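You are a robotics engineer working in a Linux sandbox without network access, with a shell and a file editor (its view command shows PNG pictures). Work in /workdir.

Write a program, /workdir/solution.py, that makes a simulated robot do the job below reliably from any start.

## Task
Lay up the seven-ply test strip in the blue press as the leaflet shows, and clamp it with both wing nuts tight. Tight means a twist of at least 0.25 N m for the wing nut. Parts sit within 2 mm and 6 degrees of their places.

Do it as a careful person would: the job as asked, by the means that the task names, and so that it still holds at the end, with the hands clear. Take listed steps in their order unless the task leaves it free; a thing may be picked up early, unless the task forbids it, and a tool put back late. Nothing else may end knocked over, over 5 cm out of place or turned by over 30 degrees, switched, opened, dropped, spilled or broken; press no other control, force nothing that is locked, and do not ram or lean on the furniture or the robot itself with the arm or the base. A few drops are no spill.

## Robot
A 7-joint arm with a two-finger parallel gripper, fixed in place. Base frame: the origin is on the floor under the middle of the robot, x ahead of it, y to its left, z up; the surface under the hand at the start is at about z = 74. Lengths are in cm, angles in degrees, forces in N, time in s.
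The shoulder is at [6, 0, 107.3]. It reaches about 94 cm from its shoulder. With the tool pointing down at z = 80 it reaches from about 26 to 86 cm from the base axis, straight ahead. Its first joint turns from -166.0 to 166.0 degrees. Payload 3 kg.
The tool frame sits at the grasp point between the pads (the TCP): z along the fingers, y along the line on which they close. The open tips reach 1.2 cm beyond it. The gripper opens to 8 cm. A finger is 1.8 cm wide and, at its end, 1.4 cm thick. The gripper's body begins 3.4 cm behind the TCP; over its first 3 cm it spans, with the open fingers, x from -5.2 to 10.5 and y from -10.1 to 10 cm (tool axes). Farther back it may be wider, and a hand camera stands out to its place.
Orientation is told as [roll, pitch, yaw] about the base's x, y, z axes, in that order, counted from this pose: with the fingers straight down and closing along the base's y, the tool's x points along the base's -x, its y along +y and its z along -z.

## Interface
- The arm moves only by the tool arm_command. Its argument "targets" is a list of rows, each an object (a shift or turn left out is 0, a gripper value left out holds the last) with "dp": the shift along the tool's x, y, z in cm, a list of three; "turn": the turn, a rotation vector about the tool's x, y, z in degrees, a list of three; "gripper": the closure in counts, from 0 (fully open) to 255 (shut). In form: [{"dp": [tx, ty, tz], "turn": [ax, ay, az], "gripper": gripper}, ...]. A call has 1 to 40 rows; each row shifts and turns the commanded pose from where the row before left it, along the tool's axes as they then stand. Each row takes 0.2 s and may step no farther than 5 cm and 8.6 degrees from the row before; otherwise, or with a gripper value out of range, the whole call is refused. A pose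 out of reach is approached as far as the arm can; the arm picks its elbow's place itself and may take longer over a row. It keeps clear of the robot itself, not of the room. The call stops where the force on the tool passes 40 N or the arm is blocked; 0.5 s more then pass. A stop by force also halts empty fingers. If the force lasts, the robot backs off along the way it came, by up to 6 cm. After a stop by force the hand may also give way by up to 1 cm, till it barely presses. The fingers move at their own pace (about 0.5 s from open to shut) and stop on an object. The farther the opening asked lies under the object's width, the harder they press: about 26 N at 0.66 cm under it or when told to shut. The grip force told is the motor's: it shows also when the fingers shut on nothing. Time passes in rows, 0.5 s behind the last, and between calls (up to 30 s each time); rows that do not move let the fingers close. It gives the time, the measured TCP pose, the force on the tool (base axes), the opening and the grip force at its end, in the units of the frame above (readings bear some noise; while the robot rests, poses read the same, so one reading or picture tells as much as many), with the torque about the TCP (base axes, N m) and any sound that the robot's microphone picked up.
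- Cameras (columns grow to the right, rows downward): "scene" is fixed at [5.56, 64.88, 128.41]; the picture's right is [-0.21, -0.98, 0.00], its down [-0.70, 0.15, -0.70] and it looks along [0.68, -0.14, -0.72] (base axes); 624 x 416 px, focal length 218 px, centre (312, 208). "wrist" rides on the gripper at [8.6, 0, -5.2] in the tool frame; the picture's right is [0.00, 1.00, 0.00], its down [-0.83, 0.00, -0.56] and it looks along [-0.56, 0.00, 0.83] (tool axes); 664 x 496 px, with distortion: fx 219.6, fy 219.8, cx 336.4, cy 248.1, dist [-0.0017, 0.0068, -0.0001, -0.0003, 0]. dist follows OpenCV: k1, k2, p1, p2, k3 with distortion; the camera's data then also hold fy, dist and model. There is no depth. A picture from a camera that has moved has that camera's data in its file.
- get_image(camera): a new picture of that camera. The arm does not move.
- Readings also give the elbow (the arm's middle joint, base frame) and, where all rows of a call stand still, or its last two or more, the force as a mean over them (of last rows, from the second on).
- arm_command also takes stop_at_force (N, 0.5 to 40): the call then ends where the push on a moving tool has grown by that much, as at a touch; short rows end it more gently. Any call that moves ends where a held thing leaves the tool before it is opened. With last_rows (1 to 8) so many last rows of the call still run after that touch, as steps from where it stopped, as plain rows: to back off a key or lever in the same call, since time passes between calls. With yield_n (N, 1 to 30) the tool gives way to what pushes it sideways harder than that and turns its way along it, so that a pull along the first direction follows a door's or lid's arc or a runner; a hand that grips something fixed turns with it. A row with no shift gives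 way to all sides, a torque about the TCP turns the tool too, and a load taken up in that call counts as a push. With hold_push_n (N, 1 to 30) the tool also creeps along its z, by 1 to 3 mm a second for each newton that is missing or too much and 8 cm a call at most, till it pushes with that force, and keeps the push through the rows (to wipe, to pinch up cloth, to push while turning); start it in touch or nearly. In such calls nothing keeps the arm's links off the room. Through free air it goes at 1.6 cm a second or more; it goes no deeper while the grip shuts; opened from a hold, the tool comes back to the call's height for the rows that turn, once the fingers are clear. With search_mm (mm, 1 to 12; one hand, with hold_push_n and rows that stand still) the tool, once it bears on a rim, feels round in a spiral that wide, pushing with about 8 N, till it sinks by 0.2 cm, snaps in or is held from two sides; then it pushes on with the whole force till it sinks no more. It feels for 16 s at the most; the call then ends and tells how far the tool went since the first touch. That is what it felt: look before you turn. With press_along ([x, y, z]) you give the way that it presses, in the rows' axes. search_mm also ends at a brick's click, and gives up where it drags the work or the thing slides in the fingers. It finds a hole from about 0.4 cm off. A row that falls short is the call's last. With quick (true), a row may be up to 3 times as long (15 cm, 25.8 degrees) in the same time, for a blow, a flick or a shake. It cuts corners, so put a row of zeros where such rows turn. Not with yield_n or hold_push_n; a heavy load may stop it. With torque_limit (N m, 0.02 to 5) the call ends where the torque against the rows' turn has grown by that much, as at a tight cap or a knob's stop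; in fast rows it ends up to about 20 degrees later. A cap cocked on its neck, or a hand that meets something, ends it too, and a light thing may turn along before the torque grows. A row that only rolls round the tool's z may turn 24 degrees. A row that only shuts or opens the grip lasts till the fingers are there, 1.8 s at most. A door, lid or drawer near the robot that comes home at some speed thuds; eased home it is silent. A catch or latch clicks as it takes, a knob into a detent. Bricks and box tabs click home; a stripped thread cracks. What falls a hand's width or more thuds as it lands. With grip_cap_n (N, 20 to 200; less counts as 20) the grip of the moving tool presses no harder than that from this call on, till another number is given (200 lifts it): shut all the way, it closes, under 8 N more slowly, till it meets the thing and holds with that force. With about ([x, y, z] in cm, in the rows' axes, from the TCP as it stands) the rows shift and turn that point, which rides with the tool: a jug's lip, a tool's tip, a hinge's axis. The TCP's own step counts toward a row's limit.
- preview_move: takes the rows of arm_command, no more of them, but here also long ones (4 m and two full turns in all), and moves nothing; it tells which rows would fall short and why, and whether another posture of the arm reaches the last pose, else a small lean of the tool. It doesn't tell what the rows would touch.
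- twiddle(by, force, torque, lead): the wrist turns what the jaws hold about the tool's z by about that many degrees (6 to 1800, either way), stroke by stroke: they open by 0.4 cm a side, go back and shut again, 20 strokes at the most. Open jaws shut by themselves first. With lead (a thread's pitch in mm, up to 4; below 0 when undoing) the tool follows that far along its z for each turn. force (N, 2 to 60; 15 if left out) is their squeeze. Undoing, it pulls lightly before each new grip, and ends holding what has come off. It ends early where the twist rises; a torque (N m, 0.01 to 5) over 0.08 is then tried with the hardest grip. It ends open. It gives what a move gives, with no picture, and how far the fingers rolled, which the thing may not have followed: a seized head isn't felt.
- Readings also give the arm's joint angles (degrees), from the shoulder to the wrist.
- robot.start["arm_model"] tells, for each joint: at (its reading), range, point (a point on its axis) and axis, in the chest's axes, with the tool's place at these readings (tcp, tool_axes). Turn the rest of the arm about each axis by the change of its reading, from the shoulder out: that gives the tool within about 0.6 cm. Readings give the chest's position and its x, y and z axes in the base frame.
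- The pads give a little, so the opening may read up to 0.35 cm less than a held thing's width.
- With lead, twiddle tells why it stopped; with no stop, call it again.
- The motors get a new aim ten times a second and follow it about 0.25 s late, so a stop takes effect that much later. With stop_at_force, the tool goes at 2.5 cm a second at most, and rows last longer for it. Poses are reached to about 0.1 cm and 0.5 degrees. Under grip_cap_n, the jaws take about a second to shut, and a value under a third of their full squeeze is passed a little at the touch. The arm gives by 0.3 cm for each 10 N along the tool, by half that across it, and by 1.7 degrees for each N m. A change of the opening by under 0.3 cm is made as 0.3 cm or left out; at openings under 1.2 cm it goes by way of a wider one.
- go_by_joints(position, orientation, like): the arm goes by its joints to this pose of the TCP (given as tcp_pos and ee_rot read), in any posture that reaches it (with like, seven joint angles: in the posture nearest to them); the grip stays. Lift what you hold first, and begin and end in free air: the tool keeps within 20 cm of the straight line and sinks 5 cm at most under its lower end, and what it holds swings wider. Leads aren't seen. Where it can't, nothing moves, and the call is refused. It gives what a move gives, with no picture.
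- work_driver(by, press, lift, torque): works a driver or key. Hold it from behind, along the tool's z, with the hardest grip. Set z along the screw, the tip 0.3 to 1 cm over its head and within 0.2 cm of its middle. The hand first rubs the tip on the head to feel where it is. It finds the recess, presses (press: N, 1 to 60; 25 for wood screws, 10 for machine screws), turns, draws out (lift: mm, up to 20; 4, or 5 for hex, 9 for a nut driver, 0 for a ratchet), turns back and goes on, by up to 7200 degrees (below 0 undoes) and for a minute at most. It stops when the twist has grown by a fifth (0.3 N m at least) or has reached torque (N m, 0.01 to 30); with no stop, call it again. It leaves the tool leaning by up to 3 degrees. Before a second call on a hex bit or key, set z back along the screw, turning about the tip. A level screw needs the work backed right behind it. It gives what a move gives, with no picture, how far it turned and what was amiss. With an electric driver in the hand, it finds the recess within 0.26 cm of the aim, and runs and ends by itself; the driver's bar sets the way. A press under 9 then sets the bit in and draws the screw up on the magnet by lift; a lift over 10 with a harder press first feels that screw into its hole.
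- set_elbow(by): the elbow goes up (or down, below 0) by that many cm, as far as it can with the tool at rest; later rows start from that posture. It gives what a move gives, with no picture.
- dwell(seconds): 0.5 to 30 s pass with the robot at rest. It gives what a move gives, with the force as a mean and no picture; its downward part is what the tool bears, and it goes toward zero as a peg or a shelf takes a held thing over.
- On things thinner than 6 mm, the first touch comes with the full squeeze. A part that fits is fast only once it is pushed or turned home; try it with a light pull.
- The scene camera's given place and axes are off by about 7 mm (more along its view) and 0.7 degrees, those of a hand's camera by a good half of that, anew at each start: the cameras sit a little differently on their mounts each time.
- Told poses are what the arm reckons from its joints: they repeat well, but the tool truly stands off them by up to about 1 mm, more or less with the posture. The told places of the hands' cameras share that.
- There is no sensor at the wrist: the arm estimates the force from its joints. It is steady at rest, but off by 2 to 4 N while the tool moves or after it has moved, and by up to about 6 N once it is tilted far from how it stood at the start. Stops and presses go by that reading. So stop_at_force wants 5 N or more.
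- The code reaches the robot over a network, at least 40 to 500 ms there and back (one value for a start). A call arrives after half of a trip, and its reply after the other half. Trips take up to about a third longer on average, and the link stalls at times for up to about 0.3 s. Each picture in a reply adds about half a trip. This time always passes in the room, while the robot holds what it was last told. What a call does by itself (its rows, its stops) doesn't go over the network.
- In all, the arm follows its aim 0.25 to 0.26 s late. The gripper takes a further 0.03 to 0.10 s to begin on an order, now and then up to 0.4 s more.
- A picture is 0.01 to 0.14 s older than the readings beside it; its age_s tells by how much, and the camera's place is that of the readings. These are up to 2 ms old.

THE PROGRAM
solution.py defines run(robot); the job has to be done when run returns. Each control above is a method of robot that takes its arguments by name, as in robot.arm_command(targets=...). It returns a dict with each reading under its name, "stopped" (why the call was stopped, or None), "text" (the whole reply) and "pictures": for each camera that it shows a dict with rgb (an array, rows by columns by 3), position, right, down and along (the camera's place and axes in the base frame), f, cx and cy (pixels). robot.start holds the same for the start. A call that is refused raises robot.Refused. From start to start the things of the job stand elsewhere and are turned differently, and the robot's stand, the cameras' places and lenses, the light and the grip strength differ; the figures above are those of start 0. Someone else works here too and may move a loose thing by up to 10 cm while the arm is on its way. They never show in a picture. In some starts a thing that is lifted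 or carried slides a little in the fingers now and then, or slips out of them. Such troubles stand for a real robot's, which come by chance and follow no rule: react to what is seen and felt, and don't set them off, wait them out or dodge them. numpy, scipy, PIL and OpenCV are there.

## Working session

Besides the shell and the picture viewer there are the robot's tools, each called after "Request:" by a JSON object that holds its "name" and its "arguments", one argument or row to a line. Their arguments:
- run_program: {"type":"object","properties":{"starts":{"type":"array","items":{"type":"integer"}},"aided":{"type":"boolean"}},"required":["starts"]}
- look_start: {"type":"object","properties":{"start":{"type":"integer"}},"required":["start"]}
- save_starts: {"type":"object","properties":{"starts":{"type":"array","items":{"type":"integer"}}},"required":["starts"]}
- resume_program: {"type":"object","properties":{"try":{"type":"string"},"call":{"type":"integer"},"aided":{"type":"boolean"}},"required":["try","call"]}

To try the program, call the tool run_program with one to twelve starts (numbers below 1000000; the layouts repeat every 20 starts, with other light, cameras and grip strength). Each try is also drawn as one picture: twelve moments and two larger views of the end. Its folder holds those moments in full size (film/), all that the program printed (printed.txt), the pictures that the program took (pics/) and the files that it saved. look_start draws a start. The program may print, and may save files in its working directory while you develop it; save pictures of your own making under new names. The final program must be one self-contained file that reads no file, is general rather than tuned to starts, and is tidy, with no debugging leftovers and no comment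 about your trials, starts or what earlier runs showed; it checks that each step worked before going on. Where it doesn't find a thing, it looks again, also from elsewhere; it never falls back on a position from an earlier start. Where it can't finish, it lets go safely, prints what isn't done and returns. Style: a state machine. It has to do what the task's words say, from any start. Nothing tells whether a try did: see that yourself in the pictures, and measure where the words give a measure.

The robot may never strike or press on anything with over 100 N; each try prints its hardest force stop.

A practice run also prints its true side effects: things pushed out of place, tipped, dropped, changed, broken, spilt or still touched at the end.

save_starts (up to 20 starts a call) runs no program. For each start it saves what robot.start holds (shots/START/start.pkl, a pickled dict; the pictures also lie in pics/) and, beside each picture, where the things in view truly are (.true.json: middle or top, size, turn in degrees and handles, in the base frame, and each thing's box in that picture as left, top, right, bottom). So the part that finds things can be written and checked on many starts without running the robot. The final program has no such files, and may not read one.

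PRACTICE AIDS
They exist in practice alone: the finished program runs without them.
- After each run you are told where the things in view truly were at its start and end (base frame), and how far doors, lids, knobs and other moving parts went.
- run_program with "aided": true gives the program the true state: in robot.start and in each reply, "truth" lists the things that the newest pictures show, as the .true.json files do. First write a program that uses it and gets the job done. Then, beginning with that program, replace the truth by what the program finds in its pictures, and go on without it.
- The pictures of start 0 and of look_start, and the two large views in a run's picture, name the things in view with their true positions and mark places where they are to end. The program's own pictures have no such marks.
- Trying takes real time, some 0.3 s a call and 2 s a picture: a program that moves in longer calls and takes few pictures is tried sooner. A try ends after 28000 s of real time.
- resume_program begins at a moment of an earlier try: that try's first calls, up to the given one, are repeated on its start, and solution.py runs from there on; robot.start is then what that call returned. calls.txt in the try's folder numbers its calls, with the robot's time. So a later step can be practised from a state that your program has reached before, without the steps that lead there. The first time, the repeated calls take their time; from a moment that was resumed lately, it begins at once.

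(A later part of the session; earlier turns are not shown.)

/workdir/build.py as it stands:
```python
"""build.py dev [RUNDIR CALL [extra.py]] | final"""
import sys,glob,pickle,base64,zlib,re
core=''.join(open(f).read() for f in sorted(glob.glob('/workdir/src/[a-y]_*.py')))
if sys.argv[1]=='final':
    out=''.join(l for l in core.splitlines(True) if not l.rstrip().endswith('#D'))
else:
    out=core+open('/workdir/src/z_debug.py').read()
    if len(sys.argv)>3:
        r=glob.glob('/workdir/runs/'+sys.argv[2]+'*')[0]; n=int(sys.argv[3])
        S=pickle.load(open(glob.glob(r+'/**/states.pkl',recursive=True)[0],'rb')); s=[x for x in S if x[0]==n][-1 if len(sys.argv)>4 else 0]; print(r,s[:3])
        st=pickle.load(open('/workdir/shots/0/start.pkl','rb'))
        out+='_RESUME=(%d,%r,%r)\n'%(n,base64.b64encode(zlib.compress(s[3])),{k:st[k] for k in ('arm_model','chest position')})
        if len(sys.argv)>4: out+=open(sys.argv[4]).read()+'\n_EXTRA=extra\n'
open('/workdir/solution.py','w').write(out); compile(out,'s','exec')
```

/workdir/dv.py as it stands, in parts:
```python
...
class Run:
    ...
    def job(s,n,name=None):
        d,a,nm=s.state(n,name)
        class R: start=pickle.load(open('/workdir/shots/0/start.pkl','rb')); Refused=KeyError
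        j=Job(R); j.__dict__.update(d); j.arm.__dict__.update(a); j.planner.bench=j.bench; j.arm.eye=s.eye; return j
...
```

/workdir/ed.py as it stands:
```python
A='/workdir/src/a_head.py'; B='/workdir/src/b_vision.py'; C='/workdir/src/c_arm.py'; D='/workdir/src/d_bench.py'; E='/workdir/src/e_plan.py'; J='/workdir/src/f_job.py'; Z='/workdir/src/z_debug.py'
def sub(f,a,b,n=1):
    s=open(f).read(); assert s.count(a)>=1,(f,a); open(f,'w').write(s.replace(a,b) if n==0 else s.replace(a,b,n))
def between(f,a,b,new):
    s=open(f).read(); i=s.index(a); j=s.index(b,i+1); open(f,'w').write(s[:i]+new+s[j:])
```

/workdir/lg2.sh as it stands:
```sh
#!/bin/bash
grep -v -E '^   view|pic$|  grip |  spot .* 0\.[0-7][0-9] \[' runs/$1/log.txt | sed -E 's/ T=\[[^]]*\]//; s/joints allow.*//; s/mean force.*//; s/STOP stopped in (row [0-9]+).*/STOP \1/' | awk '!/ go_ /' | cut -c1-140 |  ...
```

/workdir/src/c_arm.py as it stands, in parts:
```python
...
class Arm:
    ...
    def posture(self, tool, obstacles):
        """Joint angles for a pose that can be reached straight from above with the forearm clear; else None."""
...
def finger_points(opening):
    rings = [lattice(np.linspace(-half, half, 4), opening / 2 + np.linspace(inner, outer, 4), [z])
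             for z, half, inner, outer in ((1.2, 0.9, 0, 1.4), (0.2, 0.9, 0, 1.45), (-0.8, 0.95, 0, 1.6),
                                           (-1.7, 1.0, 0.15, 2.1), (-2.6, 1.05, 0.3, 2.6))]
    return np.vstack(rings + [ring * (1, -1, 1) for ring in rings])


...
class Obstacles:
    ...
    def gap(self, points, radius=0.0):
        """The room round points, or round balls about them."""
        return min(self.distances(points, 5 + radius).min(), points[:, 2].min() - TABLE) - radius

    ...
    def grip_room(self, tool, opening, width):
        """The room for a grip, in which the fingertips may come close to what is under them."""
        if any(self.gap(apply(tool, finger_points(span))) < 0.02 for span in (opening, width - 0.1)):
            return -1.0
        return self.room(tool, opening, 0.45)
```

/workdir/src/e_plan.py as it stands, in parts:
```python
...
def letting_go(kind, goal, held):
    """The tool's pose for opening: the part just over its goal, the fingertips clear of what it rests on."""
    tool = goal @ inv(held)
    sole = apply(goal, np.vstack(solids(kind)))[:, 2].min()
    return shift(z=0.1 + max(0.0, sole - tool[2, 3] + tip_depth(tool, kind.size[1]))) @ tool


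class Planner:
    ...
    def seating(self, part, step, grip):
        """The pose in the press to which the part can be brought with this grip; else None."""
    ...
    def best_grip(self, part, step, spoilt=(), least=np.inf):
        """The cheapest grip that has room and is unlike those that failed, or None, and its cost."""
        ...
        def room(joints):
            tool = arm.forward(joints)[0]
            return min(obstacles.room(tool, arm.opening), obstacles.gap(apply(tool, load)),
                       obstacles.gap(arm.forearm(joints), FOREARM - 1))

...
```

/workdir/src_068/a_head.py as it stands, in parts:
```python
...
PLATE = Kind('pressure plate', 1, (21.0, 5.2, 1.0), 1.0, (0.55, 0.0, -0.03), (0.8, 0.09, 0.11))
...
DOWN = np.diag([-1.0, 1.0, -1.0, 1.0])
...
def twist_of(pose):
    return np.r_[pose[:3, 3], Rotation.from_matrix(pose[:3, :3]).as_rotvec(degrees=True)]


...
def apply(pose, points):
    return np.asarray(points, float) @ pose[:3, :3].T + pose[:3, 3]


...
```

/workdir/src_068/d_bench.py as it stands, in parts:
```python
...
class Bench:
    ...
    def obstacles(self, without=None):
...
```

```bash
cd /workdir && sed -n 48,250p src/e_plan.py
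```

```text
    ways += [(8 + abs(skew) / 12, x, 2.6, skew, WING_THICKNESS, 1.2 + abs(skew) / 25)
             for x, skew in product((2.1, -2.1), (0, 20, -20, 40, -40))]
    for (cost, x, z, yaw, width, spare), flip, pitch, cramped in product(ways, (0, 180), LEANS, (0, 1)):
        hold = shift(x, 0, z) @ tool_turn(0, pitch, yaw + flip)
        yield cost + 0.1 * abs(pitch) + 2 * cramped, Grip(hold, width + spare - 0.6 * cramped, width)


def lying_grips(nut):
    """Ways to take a wing nut that lies on its side: by its wing tips, by its hub or by one wing."""
    ways = [(0.0, (0, 0, 1.7), (1, 0, 0), NUT_SPAN, (0, 10, -10, 20, -20)),
            (0.5, (0, 0, 0.75), (0, 0, 1), 1.4, (0, 12, -12, 24, -24))]
    ways += [(1.0, (side * 1.8, 0, 1.45), (0.67 * side, 0, -0.74), 1.4, (0, 10, -10)) for side in (1, -1)]
    hub, *wings = solids(NUT)
    skin = np.vstack([hub] + [np.linspace(wing, np.roll(wing, 2, 0), 8).reshape(-1, 3) for wing in wings])
    for cost, centre, closing, width, skews in ways:
        x, y, z = apply(nut.pose, centre)
        for skew, flip, pitch, extra, spare in product(skews, (90, 270), LEANS, (0, 0.4), (1.5, 0.9)):
            lean = tool_turn(0, pitch, heading(nut.pose[:3, :3] @ closing) + flip + skew)
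            tool = shift(x, y, max(z - 0.87 + extra, TABLE + 0.08) + tip_depth(lean)) @ lean
            hold = inv(nut.pose) @ tool
            along, across, depth = apply(inv(hold), skin).T
            between = across[(abs(along) < 1.05) & (depth < 1.3)]
            if len(between) > 8:
                span, middle = np.ptp(between), (between.min() + between.max()) / 2
                awkwardness = 0.1 * abs(skew) + 0.02 * abs(pitch) + 3 * extra + (spare < 1)
                yield (cost + awkwardness + 2 * max(span - width - 0.3, 0),
                       Grip(hold @ shift(0, middle), span + spare, (span + width) / 2))


def grips(part):
    if part.kind is not NUT:
        return edge_grips(part)
    return standing_grips() if tilt(part.pose) < 20 else lying_grips(part)


def corner_presses(part, slide, obstacles):
    """Ways to bear on a flat part with a fingertip's corner: at its middle, or ahead where it stays supported."""
    way = slide / norm(slide)
    extent = min(np.array(part.kind.size[:2]) / 2 / (abs(way @ part.pose[:3, :2]) + 1e-9))
    under = apply(shift(*slide) @ part.pose, lattice((-1.8, 1.8), (-0.4, 0.4), [-part.kind.size[2] - 0.35]))
    aheads = [ahead for ahead in np.arange(0, extent - 1, 2.2)
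              if not ahead or all(obstacles.gap(point[None] + ahead * way) < 0 for point in under)]
    for ahead, roll, pitch, yaw in product(aheads, (-8, 8), (-8, 8, -18, 18, -28, 28, -36, 36), range(0, 360, 30)):
        lean = tool_turn(roll, pitch, yaw)
        corners = apply(lean, lattice((-0.9, 0.9), (-1.4, 1.4), [1.2]))
        corner = corners[(corners @ part.pose[:3, 2]).argmin()]
        yield ahead / 12 + abs(pitch) / 40, shift(*(part.middle + ahead * way - corner)) @ lean


def climbs(pose, way):
    """Whether a level way leads up the slope of a part in this pose."""
    return way[:2] @ pose[:2, 2] < -0.06 * norm(way[:2])


def letting_go(kind, goal, held):
    """The tool's pose for opening: the part just over its goal, the fingertips clear of what it rests on."""
    tool = goal @ inv(held)
    sole = apply(goal, np.vstack(solids(kind)))[:, 2].min()
    return shift(z=0.1 + max(0.0, sole - tool[2, 3] + tip_depth(tool, kind.size[1]))) @ tool


class Planner:
    """Chooses grips, places to put things down and ways that keep the hand clear."""

    def __init__(self, arm, bench):
        self.arm, self.bench = arm, bench

    def seat(self, step):
        """The pose in which the step's part is to end."""
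        return self.bench.press.pose @ shift(step.x, 0, step.base + (0 if step.kind is NUT else step.kind.size[2]))

    def easiest(self, goals, part, grip, favourite=None):
        """The goal at which the hand has room and the arm is most at ease; None if there is none."""
        obstacles, options = self.bench.obstacles(part), []
        favourite = self.arm.joints[6] if favourite is None else favourite
        for goal in goals:
            tool = letting_go(part.kind, goal, inv(grip.hold))
            room = obstacles.room(tool, grip.width + 1.0, 0.45)
            joints = self.arm.posture(tool, obstacles) if room > 0.12 else None
            if joints is not None:
                options.append(((abs(joints[6] - favourite) + abs(joints[4])) / 400 - min(room, 0.3), goal))
        return min(options, key=lambda option: option[0])[1] if options else None

    def seating(self, part, step, grip):
        """The pose in the press to which the part can be brought with this grip; else None."""
        _, closing, fingers, place = grip.hold[:3].T
        on_axis = fingers[2] < -0.985 and norm(place[:2]) < 1
        if part.kind is not step.kind or abs(closing[2]) > 0.13 or part.kind is NUT and not on_axis:
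            return None
        flips = range(0, 360, 30 if part.kind in (WASHER, NUT) else 180)
        return self.easiest([self.seat(step) @ turn(z=flip) for flip in flips], part, grip,
                            -185 if part.kind is NUT else None)

    @staticmethod
    def resting(nut, grip):
        """How a nut so held can be set on the bench: upright enough to stand, else flat on its hub, else as it is."""
        axis = np.cross(grip.hold[:3, 2], (0, 0, -1))
        poses = [turn(*(slant * axis / (norm(axis) + 1e-9))) for slant in range(0, 23, 2)]
        poses += [turn(x=np.copysign(90, -grip.hold[1, 2])), shift(*-nut.pose[:3, 3]) @ nut.pose]
        for pose in poses:
            pose = shift(z=TABLE - apply(pose, np.vstack(solids(NUT)))[:, 2].min()) @ pose
            if Obstacles().grip_room(pose @ grip.hold, grip.opening, grip.width) > 0.12:
                break
        return pose

    def racking(self, part, grip):
        """A pose for a flat part on a vacant place of its rack, or for the beam on the bench; None if there is none."""
        others, kind = self.bench.obstacles(part), part.kind
        homes = [shift(z=kind.size[2] - home.kind.size[2]) @ home.pose for home in self.bench.homes
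                 if (home.kind in (BEAM, PLATE) if kind is BEAM
                     else home.kind.size[:2] == kind.size[:2] and home.pose[2, 3] > TABLE + 1.5)]
        goals = [home @ turn(z=flip) for home, flip in product(homes, range(0, 360, 30 if kind is WASHER else 180))
                 if others.gap(apply(shift(z=0.25) @ home, solids(kind)[0])) > 0.05]
        goal = self.easiest(goals, part, grip)
        if goal is None and kind is BEAM:  # if it has pivoted between the pads, it pivots back as it meets the bench
            place, slope = grip.hold[:3, 3], np.degrees(np.arcsin(grip.hold[0, 2]))
            goal = self.easiest([home @ shift(*place) @ turn(y=slope) @ shift(*-place) for home in goals], part, grip)
        return goal

    def parking(self, part, grip, skip=0):
        """A pose aside for the part; a nut goes on the bare bench, if it must lie then so that it can be stood up."""
        if part.kind is not NUT:
            return self.racking(part, grip)
        pose, obstacles = self.resting(part, grip), self.bench.obstacles(part)
        righting = [other for cost, other in grips(Thing(NUT, pose))
                    if tilt(pose) > 30 and cost < 1 and other.hold[2, 2] < -0.5]

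        def rightable(goal):
            return any(obstacles.grip_room(goal @ hold, opening, width) > 0.3
                       and self.arm.posture(goal @ hold, obstacles) is not None for hold, opening, width in righting)

        for fussy, (x, y, _) in product((True, False), self.bench.free_places(part)[skip:]):
            goals = [shift(x, y) @ turn(z=yaw) @ pose for yaw in range(0, 360, 20)]
            goal = self.easiest(filter(rightable, goals) if fussy else goals, part, grip, -45)
            if goal is not None:
                return goal
        return None

    def sequel(self, part, step, grip):
        """The cost of what follows a grip: nothing if the part can go straight to its seat."""
        if self.seating(part, step, grip) is not None:
            return 0
        slant = tilt(self.resting(part, grip)) if part.kind is NUT else 90
        return 5 + slant / 6 if slant < 30 else 11 + max(slant - 95, 0) / 5

    def best_grip(self, part, step, spoilt=(), least=np.inf):
        """The cheapest grip that has room and is unlike those that failed, or None, and its cost."""
        obstacles, best = self.bench.obstacles(part), None
        floor = 5 * (part.kind is not step.kind or part.kind is NUT and tilt(part.pose) > 20)
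        for cost, grip in sorted(grips(part), key=lambda option: option[0]):
            if cost + floor >= least:
                break
            tool = part.pose @ grip.hold
            if self.arm.too_far(tool):
                continue
            room = obstacles.grip_room(tool, grip.opening, grip.width)
            cost += 6 * max(0.5 - room, 0) + 40 * max(0.05 - room, 0)
            cost += 2 * sum(not differs(tool, other, 0.7, 7) for other in spoilt)
            joints = self.arm.posture(tool, obstacles) if room > -0.15 and cost + floor < least else None
            if joints is not None:
                cost += abs(joints[6] + 45) / 600
                cost += self.sequel(part, step, grip) if cost + floor < least else np.inf
                if cost < least:
                    best, least = grip, cost
        log('grip', part.kind.name, round(least, 2), best and (twist_of(part.pose @ best.hold @ DOWN), best.opening))  #D
        return best, least

    def pressing(self, part, end):
        """The poses between which the shut fingers can slide a flat part to this end; None if there are none."""
        obstacles, slide, options = self.bench.obstacles(part), (end - part.pose)[:3, 3], []
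        if climbs(part.pose, slide):  # that would drag the rack along, so the part is first pressed nearly level
            uphill = shift(*part.middle[:2], end[2, 3] + 1.2) @ turn(z=heading(-part.pose[:3, 2]))
            tools, slide[2] = [(0, uphill @ shift(0.9) @ turn(y=-3) @ tool_turn(yaw=yaw)) for yaw in (90, 270)], 0
        else:
            tools = corner_presses(part, slide, obstacles)
        for cost, tool in tools:
            poses = [shift(*(share * slide)) @ tool for share in (0, 0.5, 1)]
            room = 0 if self.arm.too_far(tool) else min(obstacles.room(pose, 0.0, 0.3) for pose in poses)
            if room > 0.3:
                options.append((cost - min(room, 1.0), poses))
        for _, poses in sorted(options, key=lambda option: option[0]):
            if all(self.arm.posture(pose, obstacles) is not None for pose in poses):
                return poses[::2]
        return None

    def course(self, part, way):
        """Poses that a flat part takes on as it is slid this way, until it meets something or nears an edge."""
        bench, kind, obstacles = self.bench, part.kind, self.bench.obstacles(part)
        pose, rim = obstacles.bedded(kind, part.pose), outline(kind)[0] * (1, 1, 0) + (0, 0, 0.2 - kind.size[2])
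        room, inland = min(obstacles.gap(apply(pose, rim)) - 0.03, 0.02), min(bench.inland(part.middle), 0) - 1
        may_stay_tipped = tilt(part.pose) > 3 and not climbs(part.pose, way)
        for count in range(1, 29):
            pose = shift(*(0.3 * way)) @ pose
            if obstacles.gap(apply(pose, rim)) < room or bench.inland(pose[:3, 3]) < inland:
                return
            pose = obstacles.bedded(kind, pose)
            if count in (4, 8, 11, 15, 22, 28) and (tilt(pose) < 3 or may_stay_tipped):
                yield pose

    def sliding(self, part, step, least):
        """The best slide after which a flat part that lies far off, tipped or hemmed in is easier to take, or None."""
        start, best = part.pose, None
        ways = () if part.kind is NUT else apply(turn(z=heading(start[:3, 0])), circle(12))
```

```bash
cd /workdir && n=$(grep -n -m1 '#395 ' runs/071_start529/log.txt | cut -d: -f1); sed -n "$((n-22)),$((n+10))p" runs/071_start529/log.txt | grep -v -E '^   view' | sed -E 's/joints allow.*//; s/STOP stopped in (row [0-9]+)(.{0,60}).*/STOP \1\2/' | cut -c1-200; sed -n 1,47p src/e_plan.py; grep -h -A0 'let go' runs/0[5-7]*/log.txt | wc -l
```

```text
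== approach [13 laid] after call 382 t=715 cpu=170
   #383 go_ t=727 p=[64.7, 31.7, 87.59] r=[0.0, 15.9, -51.3] F=[-2.1, 0.3, -0.2] T=[-0.03, -0.05, -0.05] w=8.02 g=0  
   #384 arm t=728 p=[64.7, 31.7, 87.61] r=[0.0, 15.9, -51.2] F=[-2.1, 0.2, -0.2] T=[-0.03, -0.04, -0.07] w=5.89 g=0  mean force: [-2.11, 0.26, -0.22] | 
   #385 pic
  locate [ 62.94  33.88  74.96   0.01  -0.01 128.95] 1.0 [(15, 1.0), (40, 1.0), (15, 1.0), (40, 1.0), (0, 0)]
   #386 arm t=729 p=[64.73, 31.7, 79.36] r=[0.0, 16.0, -51.2] F=[-1.3, 1.7, 0.9] T=[-0.14, -0.2, -0.13] w=5.89 g=0  
   #387 pic
  locate [ 62.92  33.88  74.94  -0.12  -0.19 128.95] 1.0 [(30, 1.0), (80, 1.0), (30, 1.0), (80, 1.0), (0, 0)]
== grasp [13 laid] after call 387 t=729 cpu=170
   #388 arm t=732 p=[64.69, 31.69, 75.8] r=[0.0, 16.0, -51.2] F=[-1.5, 1.3, 0.7] T=[-0.1, -0.13, -0.13] w=5.89 g=0  
   #389 arm t=734 p=[64.67, 31.68, 75.81] r=[-0.1, 16.0, -51.2] F=[-2.1, 1.3, 0.6] T=[-0.29, -0.29, -0.21] w=5.17 g=36  mean force: [-1.81, 1.16, 0.76] | 
   #390 arm t=735 p=[64.62, 31.68, 87.52] r=[-0.2, 15.8, -51.3] F=[-1.5, 1.0, -4.0] T=[-0.14, -0.11, -0.18] w=5.17 g=37  
== carry [13 laid] after call 390 t=735 cpu=170
   #391 go_ t=737 p=[47.48, 35.31, 87.57] r=[-0.1, 16.1, -44.9] F=[-0.7, 1.3, -1.9] T=[-0.18, -0.1, 0.0] w=5.17 g=36  
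   #392 pic
  in hand [-0.02 -0.08  0.06  0.01  0.01  0.13] 1.0 [(0, 0), (26, 1.0), (0, 0), (26, 1.0), (0, 0)]
== lay [13 laid] after call 392 t=737 cpu=170
   #393 arm t=738 p=[47.56, 35.26, 81.4] r=[0.0, 16.1, -44.9] F=[-1.3, 1.0, -1.3] T=[-0.21, -0.19, -0.04] w=5.17 g=36  
   #394 arm t=740 p=[47.52, 35.26, 81.35] r=[-0.1, 16.1, -44.9] F=[-2.3, 0.8, -1.5] T=[-0.22, -0.29, -0.04] w=5.17 g=36  
   #395 arm t=741 p=[47.48, 35.3, 80.25] r=[-0.1, 16.1, -44.9] F=[-1.5, 1.2, -1.8] T=[-0.16, -0.13, -0.01] w=5.17 g=36 STOP row 6: the force on the tool passed its limit at 40 N (the readin
  let go [ 0.03 -0.01  3.52 -0.   -0.11 -0.01]
== release [13 laid] after call 395 t=741 cpu=170
   #396 arm t=742 p=[47.49, 35.3, 80.26] r=[0.0, 16.1, -44.9] F=[-1.5, 1.1, 0.7] T=[-0.16, -0.1, 0.0] w=6.27 g=0  mean force: [-1.59, 1.11, 0.2] | 
   #397 arm t=744 p=[47.48, 35.28, 87.58] r=[-0.1, 16.1, -45.0] F=[-0.3, 1.1, -0.5] T=[-0.05, -0.01, -0.04] w=6.27 g=0  
== inspect [13 laid] after call 397 t=744 cpu=170
   #398 go_ t=745 p=[45.51, 37.27, 87.6] r=[0.1, 0.2, -44.6] F=[-1.0, 1.0, 0.5] T=[0.1, -0.08, -0.11] w=6.27 g=0  stops so far: 1, the hardest at 40 N
   #399 arm t=746 p=[45.52, 37.26, 87.59] r=[0.1, 0.2, -44.6] F=[-0.9, 0.8, 0.5] T=[0.11, -0.06, -0.12] w=0.00 g=28  mean force: [-0.85, 0.81, 0.46] | 
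   #400 arm t=748 p=[45.53, 37.27, 82.12] r=[0.1, 0.2, -44.6] F=[-1.2, 1.7, 0.0] T=[-0.18, 0.0, -0.1] w=0.00 g=28  
   #401 arm t=749 p=[45.52, 37.27, 81.01] r=[0.1, 0.2, -44.6] F=[-1.2, 2.1, -0.2] T=[-0.17, -0.07, -0.03] w=0.00 g=28  
   #402 arm t=753 p=[45.5, 37.26, 80.27] r=[0.0, 0.2, -44.6] F=[-1.5, 1.7, 1.1] T=[-0.24, -0.16, -0.12] w=0.00 g=28 STOP row 19: the force on the tool changed by as much as was asked; the

# ---------------------------------------------------------------- planning grips and ways

Step = namedtuple('Step', 'name kind x base')
# hold: the tool's pose in the part's frame.  width: what the shut fingers should then span.
Grip = namedtuple('Grip', 'hold opening width')
LEANS = (0, -8, 8, -16, 16, -24, 24, -32, 32, 40, 48)


def recipe():
    """The leaflet's steps: each part's place along the press and the height that it rests on."""
    steps, base = [], 0.0
    for ply, kind in enumerate((FACE, BAND, CORE, BAND, CORE, BAND, FACE, PLATE, BEAM, WASHER, NUT), 1):
        places = {BAND: (7.06, 0.06, -7.06), WASHER: (STUD_X, -STUD_X), NUT: (STUD_X, -STUD_X)}.get(kind, (0.0,))
        for number, x in enumerate(places, 1):
            name = kind.name + (' %d' % number) * (len(places) > 1) + (' of ply %d' % ply) * (ply <= 7)
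            steps.append(Step(name, kind, x, base))
        base += kind.size[2]
    return steps


# Where along its length a part may be held, best first: the heavy ones would pivot if held far from their middle.
OFFSETS = {BAND: (0, 0.8, -0.8, 1.6, -1.6, 2.4, -2.4), WASHER: (0,), PLATE: (-1.5, 0, 1.3, -2.8, 2.8),
           BEAM: (-4.6, -3, -5.6, -1.5, 0, 1.5, 3, 5)}
OFFSETS[FACE] = OFFSETS[CORE] = (-1.5, 0, 1.3, 5.6, 6.6, -5.6, 7.6, -7.6, 3.5, -3.5, 9.2, -9.2)


def edge_grips(part):
    """Ways to take a flat part by its edges, each with its cost."""
    kind = part.kind
    length, width, thickness = kind.size
    depths = {PLATE: (0.85, 0.6, 0.38), BEAM: (1.9, 1.1)}.get(kind, thickness + np.array([0.55, 0.2, -0.08]))
    ways = [(0, yaw, width) for yaw in range(0, 360, 20 if kind is WASHER else 180)]
    ways += [(2, yaw, length) for yaw in (90, 270) if kind is BAND]
    for (cost, yaw, span), pitch, roll in product(ways, LEANS[:-1], (0, -3, 3, -6, 6, -12, 12)):
        lean = tool_turn(roll, pitch)
        reach = tip_depth(lean) - span / 2 * abs(np.tan(np.radians(roll)))
        for (rank, offset), (shallow, depth), spare in product(enumerate(OFFSETS[kind]), enumerate(depths), (1.4, 0.7)):
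            if span + spare <= 8 and (span == width or abs(offset) < 2) and not (roll and depth < 0.35):
                yield (cost + 0.5 * rank + 1.2 * shallow + (spare < 1) + 0.1 * abs(pitch) + roll ** 2 / 11,
                       Grip(turn(z=yaw) @ shift(offset, 0, reach - depth) @ lean, span + spare, span))


def standing_grips():
    """Ways to take a wing nut that stands: by its wing tips, by its hub or, if it is hemmed in, by one wing."""
    ways = [(abs(skew) / 3 + 3 * (z > 2), 0, z, 90 + skew, NUT_SPAN, 1.4) for z in (1.6, 2.6) for skew in (0, 10, -10)]
    ways += [(1 + abs(skew) / 12, 0, 1.6, skew, 2 * HUB_RADIUS, 1.4) for skew in (0, 15, -15, 30, -30, 42, -42)]
717
```

```bash
cd /workdir && cat > chk_room.py <<'E'
from dv import *
import collections
log=lambda *a:None
import dv; dv.log=log
out=[];n=collections.Counter()
for d in sorted(glob.glob('runs/0[5-7]*/states.pkl')):
    name=d.split('/')[1]
    try: r=Run(name)
    except Exception as e: continue
    for x in r.S:
        if x[1] in ('lay','mount','park','start_thread'):
            try: j=r.job(x[0],x[1])
            except Exception as e: continue
            tool=letting_go(j.part.kind,j.goal,j.held); ob=j.bench.obstacles(j.part)
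            g=min(ob.gap(apply(tool,finger_points(s))) for s in (j.grip.width+1.0,j.grip.width-0.1))
            n[j.part.kind.name,x[1]]+=1
            if g<0.06: out.append((round(g,2),name,x[0],x[1],j.part.kind.name,round(ob.room(tool,j.grip.width+1,0.45),2),twist_of(j.grip.hold@DOWN).round(1).tolist()))
print(n)
for o in sorted(out): print(o)
E
timeout 500 python chk_room.py 2>&1 | tail -40
```

```text
Counter({('crossband', 'lay'): 189, ('wing nut', 'park'): 65, ('core veneer', 'lay'): 45, ('face veneer', 'lay'): 44, ('washer', 'mount'): 36, ('wing nut', 'start_thread'): 36, ('clamp beam', 'mount'): 25, ('pressure plate', 'lay'): 23, ('clamp beam', 'park'): 3, ('crossband', 'park'): 2, ('core veneer', 'park'): 2, ('face veneer', 'park'): 2, ('pressure plate', 'park'): 1})
(np.float64(-0.24), '071_start529', 392, 'lay', 'pressure plate', np.float64(0.21), [-2.8, 0.0, 0.9, -25.0, -0.1, 178.1])
```

```bash
cd /workdir && python - <<'E'
from ed import *
sub(E,"            room = obstacles.room(tool, grip.width + 1.0, 0.45)\n            joints = self.arm.posture(tool, obstacles) if room > 0.12","            room = obstacles.grip_room(tool, grip.width + 1.0, grip.width)\n            joints = self.arm.posture(tool, obstacles) if room > 0.12")
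E
cat > chk9.py <<'E'
from dv import *
for name in ('071_start529','071_start509','070_start489','070_start469','071_start477'):
    r=Run(name)
    for x in r.S:
        if x[1]=='approach':
            j=r.job(x[0],x[1])
            if j.part.kind is PLATE:
                t=time.time(); old=twist_of(j.grip.hold@DOWN)
                g,c=j.planner.best_grip(j.part,j.step)
                print(name,x[0],old,'->',twist_of(g.hold@DOWN),round(c,2),j.planner.seating(j.part,j.step,g) is not None,round(time.time()-t,1))
E
timeout 550 python chk9.py 2>&1 | grep -v '^grip'
```

```text
071_start529 382 [ -2.8    0.     0.8  -25.05   0.   178.25] -> [ -1.3    0.     0.76 -49.37   4.51 172.18] 8.87 True 3.3
071_start509 378 [ 0.    0.    0.8  -3.   -8.   -0.21] -> [ 0.    0.    0.8  -3.   -8.   -0.21] 10.24 True 2.5
070_start489 383 [ -1.5    0.     1.08   0.   -24.     0.  ] -> [ -1.3    0.     0.9  -61.56   0.   169.14] 9.87 True 3.1
070_start489 414 [-1.5   0.    0.35  0.    0.    0.  ] -> [-1.5   0.    0.35  0.    0.    0.  ] 0.12 True 0.5
070_start469 393 [-1.5   0.    0.35  0.    0.    0.  ] -> [-1.5   0.    0.35  0.    0.    0.  ] 0.1 True 0.5
071_start477 353 [-1.5   0.    0.61  0.   24.    0.  ] -> [-1.5   0.    0.61  0.   24.    0.  ] 2.52 True 1.9
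```

```bash
cd /workdir && python build.py final && python lint.py; grep -n -E '#D|dbg|STOP|[^.]log\(' solution.py; awk 'length>120' solution.py | wc -l; wc -l solution.py; cp solution.py final_072.py; rm -rf src_072; cp -r src src_072
```

```text
never read: []
0
1934 solution.py
```

Request:
{"name": "run_program", "arguments": {
  "starts": [549,569,490,491,492,493,494,495,496,497]
}}

```text
start 549: the program ran to its end; ended at 1746 s after 848 calls; force stops 0; side effects: none; picture: runs/072_start549/film.png
truly, at the start (base frame, cm): face veneer middle [66.6, 7.5, 75.9], turned -52.0 degrees; crossband middle [1.7, 54.7, 76.0], turned -43.0 degrees; crossband middle [8.7, 48.7, 76.0], turned -41.0 degrees; crossband middle [15.7, 42.8, 76.0], turned -42.0 degrees; core veneer middle [72.9, 12.7, 75.9], turned -50.0 degrees; crossband middle [7.1, 61.0, 76.0], turned -38.0 degrees; crossband middle [14.1, 55.0, 76.0], turned -40.0 degrees; crossband middle [21.1, 49.1, 76.0], turned -40.0 degrees; core veneer middle [85.7, 23.0, 75.9], turned -51.0 degrees; crossband middle [12.4, 67.3, 76.0], turned -43.0 degrees; crossband middle [19.4, 61.4, 76.0], turned -42.0 degrees; crossband middle [26.4, 55.4, 76.0], turned -39.0 degrees; face veneer middle [79.2, 18.0, 75.9], turned -51.0 degrees; pressure plate middle [57.6, 39.9, 74.5], turned -51.0 degrees; clamp beam middle [34.1, 27.3, 75.5], turned -58.0 degrees; thick washer middle [20.9, 72.0, 75.8], turned -44.0 degrees
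truly, at the end (base frame, cm): face veneer middle [45.7, 37.1, 75.9], turned -45.0 degrees; crossband middle [40.7, 42.2, 76.9], turned -45.0 degrees; crossband middle [45.6, 37.2, 76.3], turned -45.0 degrees; crossband middle [40.6, 42.2, 76.3], turned -45.0 degrees; crossband middle [45.6, 37.2, 76.9], turned -45.0 degrees; core veneer middle [45.7, 37.1, 77.2], turned -45.0 degrees; crossband middle [45.5, 37.2, 77.6], turned -45.0 degrees; face veneer middle [45.7, 37.1, 77.9], turned -45.0 degrees; pressure plate middle [45.6, 37.2, 78.5], turned -45.0 degrees; clamp beam middle [45.7, 37.1, 80.5], turned -45.0 degrees; thick washer middle [35.8, 46.9, 82.2], turned -59.0 degrees; wing nut middle [35.9, 46.9, 83.7], turned -131.0 degrees; wing nut middle [55.4, 27.4, 83.7], turned -107.0 degrees; leaflet middle [62.2, 57.7, 87.3], turned -43.0 degrees; wide stick board middle [14.1, 55.0, 74.9], turned -40.0 degrees; nut board middle [23.9, 69.1, 74.8], turned -44.0 degrees
Setback: the wing nut is not where it was.
Done: the strip is clamped, with twists of 0.55 and 0.57 N m.

start 569: the program ran to its end; ended at 1644 s after 819 calls; force stops 0; side effects: none; picture: runs/072_start569/film.png
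truly, at the start (base frame, cm): face veneer middle [66.6, 7.5, 75.9], turned -52.0 degrees; crossband middle [1.7, 54.7, 76.0], turned -43.0 degrees; crossband middle [8.7, 48.7, 76.0], turned -41.0 degrees; crossband middle [15.7, 42.8, 76.0], turned -42.0 degrees; core veneer middle [72.9, 12.8, 75.9], turned -50.0 degrees; crossband middle [7.0, 61.0, 76.0], turned -38.0 degrees; crossband middle [14.0, 55.0, 76.0], turned -40.0 degrees; crossband middle [21.0, 49.1, 76.0], turned -40.0 degrees; core veneer middle [85.7, 23.0, 75.9], turned -51.0 degrees; crossband middle [12.4, 67.3, 76.0], turned -43.0 degrees; crossband middle [19.4, 61.4, 76.0], turned -42.0 degrees; crossband middle [26.4, 55.4, 76.0], turned -39.0 degrees; face veneer middle [79.2, 18.1, 75.9], turned -51.0 degrees; pressure plate middle [57.6, 40.0, 74.5], turned -51.0 degrees; clamp beam middle [34.1, 27.3, 75.5], turned -58.0 degrees; wing nut middle [44.0, 52.4, 75.0], turned 15.0 degrees
truly, at the end (base frame, cm): face veneer middle [45.7, 37.1, 75.9], turned -45.0 degrees; crossband middle [40.6, 42.1, 76.9], turned -45.0 degrees; crossband middle [45.5, 37.2, 76.3], turned -45.0 degrees; crossband middle [40.6, 42.2, 76.3], turned -45.0 degrees; core veneer middle [45.6, 37.1, 76.6], turned -45.0 degrees; crossband middle [40.6, 42.1, 77.6], turned -45.0 degrees; crossband middle [45.5, 37.2, 76.9], turned -45.0 degrees; crossband middle [50.6, 32.1, 76.3], turned 135.0 degrees; core veneer middle [45.6, 37.1, 77.2], turned -45.0 degrees; crossband middle [50.6, 32.1, 77.5], turned 135.0 degrees; crossband middle [45.5, 37.2, 77.6], turned -45.0 degrees; face veneer middle [45.6, 37.1, 77.9], turned -45.0 degrees; pressure plate middle [45.6, 37.2, 78.5], turned -45.0 degrees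; clamp beam middle [45.7, 37.1, 80.5], turned -45.0 degrees; thick washer middle [35.9, 46.9, 82.2], turned -59.0 degrees; wing nut middle [35.9, 46.9, 83.7], turned -128.0 degrees
Done: the strip is clamped, with twists of 0.72 and 0.67 N m.

start 490: the program ran to its end; ended at 1422 s after 751 calls; force stops 0; side effects: none; picture: runs/072_start490/film.png
truly, at the start (base frame, cm): face veneer middle [54.7, 11.0, 75.9], turned -57.0 degrees; crossband middle [-1.5, 64.4, 76.0], turned -41.0 degrees; crossband middle [5.7, 58.6, 76.0], turned -39.0 degrees; crossband middle [12.9, 52.8, 76.0], turned -40.0 degrees; core veneer middle [61.5, 15.6, 75.9], turned -56.0 degrees; crossband middle [3.7, 70.8, 76.0], turned -36.0 degrees; crossband middle [10.9, 65.1, 76.0], turned -38.0 degrees; crossband middle [18.1, 59.3, 76.0], turned -39.0 degrees; core veneer middle [75.3, 24.6, 75.9], turned -57.0 degrees; crossband middle [8.9, 77.3, 76.0], turned -41.0 degrees; crossband middle [16.1, 71.5, 76.0], turned -40.0 degrees; crossband middle [23.3, 65.8, 76.0], turned -37.0 degrees; face veneer middle [68.3, 20.3, 75.9], turned -57.0 degrees; pressure plate middle [30.5, 34.6, 74.5], turned -51.0 degrees; clamp beam middle [38.0, 37.8, 75.5], turned -45.0 degrees; thick washer middle [17.9, 83.1, 75.8], turned -47.0 degrees
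truly, at the end (base frame, cm): face veneer middle [45.7, 44.2, 75.9], turned -45.0 degrees; core veneer middle [45.7, 44.2, 76.6], turned -45.0 degrees; crossband middle [50.6, 39.2, 76.3], turned 135.0 degrees; core veneer middle [45.6, 44.2, 77.2], turned -45.0 degrees; crossband middle [50.6, 39.2, 77.5], turned 135.0 degrees; crossband middle [45.6, 44.3, 77.6], turned -45.0 degrees; crossband middle [50.6, 39.2, 76.9], turned 135.0 degrees; pressure plate middle [45.7, 44.2, 78.5], turned -45.0 degrees; clamp beam middle [45.7, 44.2, 80.5], turned -45.0 degrees; thick washer middle [55.4, 34.5, 82.2], turned -92.0 degrees; thick washer middle [35.8, 54.0, 82.3], turned -60.0 degrees; wing nut middle [55.4, 34.4, 83.7], turned 47.0 degrees; wing nut middle [35.9, 53.9, 83.8], turned 74.0 degrees; long stick board middle [65.0, 17.8, 74.9], turned -57.0 degrees; leaflet middle [69.7, 59.9, 87.3], turned -52.0 degrees
Setback: the clamp beam is not where it was.
Done: the strip is clamped, with twists of 0.77 and 0.71 N m.

start 491: the program ran to its end; ended at 1378 s after 734 calls; force stops 0; side effects: none; picture: runs/072_start491/film.png
truly, at the start (base frame, cm): face veneer middle [58.5, -1.0, 75.9], turned -46.0 degrees; crossband middle [1.8, 54.3, 76.0], turned -49.0 degrees; crossband middle [8.1, 47.6, 76.0], turned -47.0 degrees; crossband middle [14.4, 40.9, 76.0], turned -48.0 degrees; core veneer middle [64.2, 4.8, 75.9], turned -44.0 degrees; crossband middle [7.9, 60.0, 76.0], turned -45.0 degrees; crossband middle [14.2, 53.3, 76.0], turned -46.0 degrees; crossband middle [20.4, 46.5, 76.0], turned -47.0 degrees; core veneer middle [75.9, 16.4, 75.9], turned -45.0 degrees; crossband middle [14.0, 65.7, 76.0], turned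 -49.0 degrees; crossband middle [20.2, 58.9, 76.0], turned -49.0 degrees; crossband middle [26.5, 52.2, 76.0], turned -45.0 degrees; face veneer middle [69.9, 10.8, 75.9], turned -45.0 degrees; pressure plate middle [40.2, 16.2, 74.5], turned -52.0 degrees; clamp beam middle [38.2, 29.2, 75.5], turned -46.0 degrees; thick washer middle [15.2, 77.3, 75.8], turned -37.0 degrees
truly, at the end (base frame, cm): face veneer middle [45.7, 37.1, 75.9], turned -45.0 degrees; crossband middle [40.6, 42.1, 76.9], turned -45.0 degrees; crossband middle [45.6, 37.2, 76.3], turned -45.0 degrees; crossband middle [40.6, 42.2, 76.3], turned -45.0 degrees; core veneer middle [45.6, 37.2, 76.6], turned -45.0 degrees; crossband middle [40.6, 42.1, 77.6], turned -45.0 degrees; crossband middle [45.6, 37.2, 76.9], turned -45.0 degrees; crossband middle [50.7, 32.1, 76.3], turned 135.0 degrees; core veneer middle [45.6, 37.2, 77.2], turned -45.0 degrees; crossband middle [50.6, 32.1, 77.5], turned 135.0 degrees; crossband middle [45.6, 37.2, 77.6], turned -45.0 degrees; crossband middle [50.6, 32.1, 76.9], turned -45.0 degrees; face veneer middle [45.6, 37.1, 77.9], turned -45.0 degrees; pressure plate middle [45.6, 37.2, 78.5], turned -45.0 degrees; clamp beam middle [45.6, 37.2, 80.5], turned -45.0 degrees; thick washer middle [35.9, 46.9, 82.3], turned -52.0 degrees
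Setback: something is in the way of the fingers.
Setback: the move was stopped: the held thing left the tool; the commanded pose is now the measured one.
Setback: the move was stopped: stopped in row 4: the held thing left the tool; the commanded pose is now the measured one.
Done: the strip is clamped, with twists of 0.64 and 0.56 N m.

start 492: the program ran to its end; ended at 1543 s after 721 calls; force stops 0; side effects: none; picture: runs/072_start492/film.png
truly, at the start (base frame, cm): face veneer middle [53.5, 7.6, 75.9], turned -49.0 degrees; crossband middle [3.2, 62.7, 76.0], turned -49.0 degrees; crossband middle [9.5, 56.0, 76.0], turned -47.0 degrees; crossband middle [15.8, 49.3, 76.0], turned -48.0 degrees; core veneer middle [59.5, 13.2, 75.9], turned -47.0 degrees; crossband middle [9.3, 68.4, 76.0], turned -44.0 degrees; crossband middle [15.6, 61.6, 76.0], turned -46.0 degrees; crossband middle [21.8, 54.9, 76.0], turned -47.0 degrees; core veneer middle [71.8, 24.1, 75.9], turned -48.0 degrees; crossband middle [15.3, 74.0, 76.0], turned -49.0 degrees; crossband middle [21.6, 67.3, 76.0], turned -48.0 degrees; crossband middle [27.9, 60.6, 76.0], turned -45.0 degrees; face veneer middle [65.5, 18.8, 75.9], turned -48.0 degrees; pressure plate middle [36.2, 26.3, 74.5], turned -49.0 degrees; clamp beam middle [38.5, 36.2, 75.5], turned -44.0 degrees; wing nut middle [-5.1, 68.2, 75.0], turned 82.0 degrees
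truly, at the end (base frame, cm): face veneer middle [45.6, 44.2, 75.9], turned -45.0 degrees; crossband middle [40.7, 49.2, 76.9], turned -45.0 degrees; crossband middle [45.6, 44.3, 76.3], turned -45.0 degrees; crossband middle [40.6, 49.2, 76.3], turned -45.0 degrees; crossband middle [45.6, 44.3, 76.9], turned -45.0 degrees; crossband middle [45.6, 44.3, 77.5], turned -45.0 degrees; pressure plate middle [45.7, 44.2, 78.5], turned -45.0 degrees; clamp beam middle [45.7, 44.2, 80.5], turned -45.0 degrees; thick washer middle [35.9, 53.9, 82.2], turned -40.0 degrees; wing nut middle [35.9, 53.9, 83.7], turned 35.0 degrees; wing nut middle [55.4, 34.4, 83.7], turned 71.0 degrees; wide stick board middle [15.6, 61.6, 74.9], turned -47.0 degrees; leaflet middle [65.9, 56.9, 87.3], turned -37.0 degrees; nut board middle [35.1, 78.7, 74.8], turned -24.0 degrees
Done: the strip is clamped, with twists of 0.67 and 0.68 N m.

start 493: the program ran to its end; ended at 1526 s after 754 calls; force stops 0; side effects: none; picture: runs/072_start493/film.png
truly, at the start (base frame, cm): face veneer middle [61.8, -1.9, 75.9], turned -64.0 degrees; crossband middle [3.1, 54.0, 76.0], turned -51.0 degrees; crossband middle [9.2, 47.1, 76.0], turned -49.0 degrees; crossband middle [15.3, 40.2, 76.0], turned -50.0 degrees; core veneer middle [69.1, 1.9, 75.9], turned -63.0 degrees; crossband middle [9.4, 59.5, 76.0], turned -46.0 degrees; crossband middle [15.4, 52.6, 76.0], turned -48.0 degrees; crossband middle [21.5, 45.7, 76.0], turned -49.0 degrees; core veneer middle [83.8, 9.1, 75.9], turned -64.0 degrees; crossband middle [15.6, 65.0, 76.0], turned -51.0 degrees; crossband middle [21.7, 58.1, 76.0], turned -50.0 degrees; crossband middle [27.7, 51.2, 76.0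], turned -47.0 degrees; face veneer middle [76.3, 5.7, 75.9], turned -64.0 degrees; pressure plate middle [41.3, 13.8, 74.5], turned -39.0 degrees; clamp beam middle [40.0, 28.1, 75.5], turned -42.0 degrees; wing nut middle [51.8, 39.8, 75.4], turned -141.0 degrees
truly, at the end (base frame, cm): pressure plate middle [49.2, 33.6, 78.5], turned -45.0 degrees; clamp beam middle [49.1, 33.7, 80.5], turned -45.0 degrees; thick washer middle [39.4, 43.4, 82.2], turned -47.0 degrees; wing nut middle [39.4, 43.3, 83.7], turned -167.0 degrees; wing nut middle [58.9, 23.8, 83.7], turned -131.0 degrees; wide stick board middle [15.4, 52.6, 74.9], turned -49.0 degrees; leaflet middle [70.0, 51.4, 87.3], turned -51.0 degrees; nut board middle [28.9, 68.8, 74.8], turned -32.0 degrees
Setback: the wing nut is not where it was.
Setback: the clamp beam is not where it was.
Done: the strip is clamped, with twists of 0.67 and 0.63 N m.

start 494: the program ran to its end; ended at 1377 s after 723 calls; force stops 0; side effects: none; picture: runs/072_start494/film.png
truly, at the start (base frame, cm): face veneer middle [55.0, 4.4, 75.9], turned -51.0 degrees; crossband middle [-1.0, 55.9, 76.0], turned -43.0 degrees; crossband middle [6.0, 50.0, 76.0], turned -40.0 degrees; crossband middle [13.0, 44.1, 76.0], turned -41.0 degrees; core veneer middle [61.2, 9.7, 75.9], turned -49.0 degrees; crossband middle [4.3, 62.3, 76.0], turned -38.0 degrees; crossband middle [11.4, 56.3, 76.0], turned -40.0 degrees; crossband middle [18.4, 50.4, 76.0], turned -40.0 degrees; core veneer middle [73.8, 20.2, 75.9], turned -50.0 degrees; crossband middle [9.7, 68.6, 76.0], turned -43.0 degrees; crossband middle [16.7, 62.7, 76.0], turned -42.0 degrees; crossband middle [23.7, 56.8, 76.0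], turned -38.0 degrees; face veneer middle [67.4, 15.2, 75.9], turned -50.0 degrees; pressure plate middle [29.6, 22.5, 74.5], turned -51.0 degrees; clamp beam middle [35.7, 28.4, 75.5], turned 131.0 degrees; long stick board middle [64.4, 12.3, 74.9], turned -50.0 degrees
truly, at the end (base frame, cm): face veneer middle [42.1, 40.7, 75.9], turned -45.0 degrees; crossband middle [37.1, 45.7, 76.9], turned -45.0 degrees; crossband middle [42.0, 40.8, 76.3], turned -45.0 degrees; crossband middle [37.1, 45.7, 76.3], turned -45.0 degrees; core veneer middle [42.1, 40.7, 76.6], turned -45.0 degrees; crossband middle [37.1, 45.7, 77.6], turned -45.0 degrees; crossband middle [42.0, 40.7, 76.9], turned -45.0 degrees; crossband middle [47.1, 35.7, 76.3], turned 135.0 degrees; core veneer middle [42.1, 40.7, 77.2], turned -45.0 degrees; crossband middle [42.0, 40.7, 77.6], turned -45.0 degrees; crossband middle [47.1, 35.7, 76.9], turned -45.0 degrees; face veneer middle [42.1, 40.7, 77.9], turned -45.0 degrees; pressure plate middle [42.1, 40.6, 78.5], turned -45.0 degrees; clamp beam middle [42.2, 40.7, 80.5], turned 135.0 degrees; thick washer middle [32.4, 50.5, 82.2], turned -61.0 degrees; wing nut middle [32.3, 50.4, 83.7], turned 55.0 degrees
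Done: the strip is clamped, with twists of 0.66 and 0.70 N m.

start 495: the program ran to its end; ended at 1622 s after 721 calls; force stops 0; side effects: none; picture: runs/072_start495/film.png
truly, at the start (base frame, cm): face veneer middle [61.2, 8.3, 75.9], turned -55.0 degrees; crossband middle [-0.3, 60.2, 76.0], turned -47.0 degrees; crossband middle [6.3, 53.8, 76.0], turned -44.0 degrees; crossband middle [12.9, 47.4, 76.0], turned -45.0 degrees; core veneer middle [67.8, 13.1, 75.9], turned -54.0 degrees; crossband middle [5.5, 66.2, 76.0], turned -42.0 degrees; crossband middle [12.1, 59.7, 76.0], turned -44.0 degrees; crossband middle [18.7, 53.3, 76.0], turned -44.0 degrees; core veneer middle [81.2, 22.6, 75.9], turned -55.0 degrees; crossband middle [11.3, 72.1, 76.0], turned -47.0 degrees; crossband middle [17.9, 65.7, 76.0], turned -46.0 degrees; crossband middle [24.5, 59.3, 76.0], turned -43.0 degrees; face veneer middle [74.4, 18.1, 75.9], turned -55.0 degrees; pressure plate middle [26.9, 30.1, 74.5], turned 136.0 degrees; clamp beam middle [33.7, 37.6, 75.5], turned -46.0 degrees; thick washer middle [15.9, 78.1, 75.8], turned -45.0 degrees
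truly, at the end (base frame, cm): face veneer middle [42.1, 40.7, 75.9], turned -45.0 degrees; crossband middle [37.1, 45.7, 76.9], turned -45.0 degrees; crossband middle [42.0, 40.7, 76.3], turned -45.0 degrees; crossband middle [37.1, 45.7, 76.3], turned -45.0 degrees; core veneer middle [42.1, 40.7, 76.6], turned -45.0 degrees; crossband middle [37.1, 45.7, 77.6], turned -45.0 degrees; crossband middle [42.0, 40.7, 76.9], turned -45.0 degrees; core veneer middle [42.0, 40.7, 77.2], turned -45.0 degrees; crossband middle [42.0, 40.7, 77.6], turned -45.0 degrees; face veneer middle [42.0, 40.7, 77.9], turned -45.0 degrees; pressure plate middle [42.0, 40.7, 78.5], turned 135.0 degrees; clamp beam middle [42.1, 40.7, 80.5], turned -45.0 degrees; thick washer middle [32.3, 50.4, 82.2], turned -61.0 degrees; wing nut middle [32.3, 50.4, 83.7], turned 43.0 degrees; wide stick board middle [12.1, 59.7, 74.9], turned -44.0 degrees; nut board middle [23.0, 71.1, 74.8], turned -45.0 degrees
Done: the strip is clamped, with twists of 0.62 and 0.70 N m.

start 496: the program ran to its end; ended at 1485 s after 763 calls; force stops 0; side effects: none; picture: runs/072_start496/film.png
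truly, at the start (base frame, cm): face veneer middle [53.4, -46.5, 75.9], turned -102.0 degrees; crossband middle [48.0, 31.0, 76.0], turned -90.0 degrees; crossband middle [48.4, 21.8, 76.0], turned -88.0 degrees; crossband middle [48.8, 12.6, 76.0], turned -89.0 degrees; core veneer middle [61.4, -47.9, 75.9], turned -100.0 degrees; crossband middle [56.3, 31.3, 76.0], turned -85.0 degrees; crossband middle [56.7, 22.1, 76.0], turned -87.0 degrees; crossband middle [57.1, 12.9, 76.0], turned -87.0 degrees; core veneer middle [77.5, -51.1, 75.9], turned -101.0 degrees; crossband middle [64.6, 31.7, 76.0], turned -90.0 degrees; crossband middle [65.0, 22.5, 76.0], turned -89.0 degrees; crossband middle [65.4, 13.3, 76.0], turned -86.0 degrees; face veneer middle [69.5, -49.3, 75.9], turned -101.0 degrees; pressure plate middle [49.2, -14.3, 74.5], turned -79.0 degrees; clamp beam middle [58.1, -10.7, 75.5], turned -89.0 degrees; thick washer middle [75.9, 27.4, 75.8], turned -94.0 degrees
truly, at the end (base frame, cm): face veneer middle [68.6, -16.0, 75.9], turned -90.0 degrees; crossband middle [68.6, -23.1, 76.3], turned 90.0 degrees; crossband middle [68.5, -15.9, 76.3], turned -90.0 degrees; crossband middle [68.5, -8.9, 76.3], turned -90.0 degrees; core veneer middle [68.6, -16.0, 76.6], turned -90.0 degrees; crossband middle [68.5, -23.1, 76.9], turned 90.0 degrees; crossband middle [68.5, -15.9, 76.9], turned -90.0 degrees; crossband middle [68.5, -8.9, 76.9], turned -90.0 degrees; core veneer middle [68.5, -16.0, 77.2], turned -90.0 degrees; crossband middle [68.6, -23.1, 77.6], turned 90.0 degrees; crossband middle [68.5, -15.9, 77.5], turned -90.0 degrees; crossband middle [68.5, -8.9, 77.5], turned -90.0 degrees; face veneer middle [68.5, -16.1, 77.9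], turned -90.0 degrees; pressure plate middle [68.5, -16.0, 78.5], turned -90.0 degrees; clamp beam middle [68.5, -16.0, 80.5], turned -90.0 degrees; thick washer middle [68.5, -2.2, 82.2], turned -118.0 degrees
Done: the strip is clamped, with twists of 0.83 and 0.74 N m.

start 497: the program ran to its end; ended at 1383 s after 705 calls; force stops 0; side effects: none; picture: runs/072_start497/film.png
truly, at the start (base frame, cm): face veneer middle [29.1, -38.3, 75.9], turned -92.0 degrees; crossband middle [28.3, 36.4, 76.0], turned -85.0 degrees; crossband middle [29.5, 27.3, 76.0], turned -83.0 degrees; crossband middle [30.7, 18.2, 76.0], turned -84.0 degrees; core veneer middle [37.3, -38.3, 75.9], turned -90.0 degrees; crossband middle [36.6, 37.5, 76.0], turned -80.0 degrees; crossband middle [37.8, 28.4, 76.0], turned -82.0 degrees; crossband middle [38.9, 19.2, 76.0], turned -82.0 degrees; core veneer middle [53.7, -38.7, 75.9], turned -91.0 degrees; crossband middle [44.8, 38.6, 76.0], turned -85.0 degrees; crossband middle [46.0, 29.4, 76.0], turned -84.0 degrees; crossband middle [47.2, 20.3, 76.0], turned -81.0 degrees; face veneer middle [45.5, -38.3, 75.9], turned -91.0 degrees; pressure plate middle [29.6, -0.4, 74.5], turned 78.0 degrees; clamp beam middle [38.4, -6.6, 75.5], turned -89.0 degrees; thick washer middle [65.6, 39.3, 75.8], turned -94.0 degrees
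truly, at the end (base frame, cm): face veneer middle [48.5, -6.1, 75.9], turned -90.0 degrees; crossband middle [48.6, 1.1, 76.9], turned -90.0 degrees; crossband middle [48.6, -5.9, 76.3], turned -90.0 degrees; crossband middle [48.6, 1.1, 77.6], turned -90.0 degrees; crossband middle [48.5, -5.9, 76.9], turned -90.0 degrees; core veneer middle [48.5, -6.0, 77.2], turned -90.0 degrees; crossband middle [48.6, -5.9, 77.6], turned -90.0 degrees; face veneer middle [48.5, -6.1, 77.9], turned -90.0 degrees; pressure plate middle [48.5, -6.0, 78.5], turned 90.0 degrees; clamp beam middle [48.5, -6.0, 80.5], turned -90.0 degrees; thick washer middle [48.5, 7.8, 82.2], turned -123.0 degrees; wing nut middle [48.5, -19.8, 83.7], turned 172.0 degrees; wing nut middle [48.5, 7.8, 83.7], turned 176.0 degrees; wide stick board middle [37.8, 28.4, 74.9], turned -83.0 degrees; nut board middle [64.9, 29.4, 74.8], turned -94.0 degrees; leaflet middle [74.1, -14.3, 87.3], turned -84.0 degrees
Setback: the clamp beam is not where it was.
Done: the strip is clamped, with twists of 0.84 and 0.59 N m.
```

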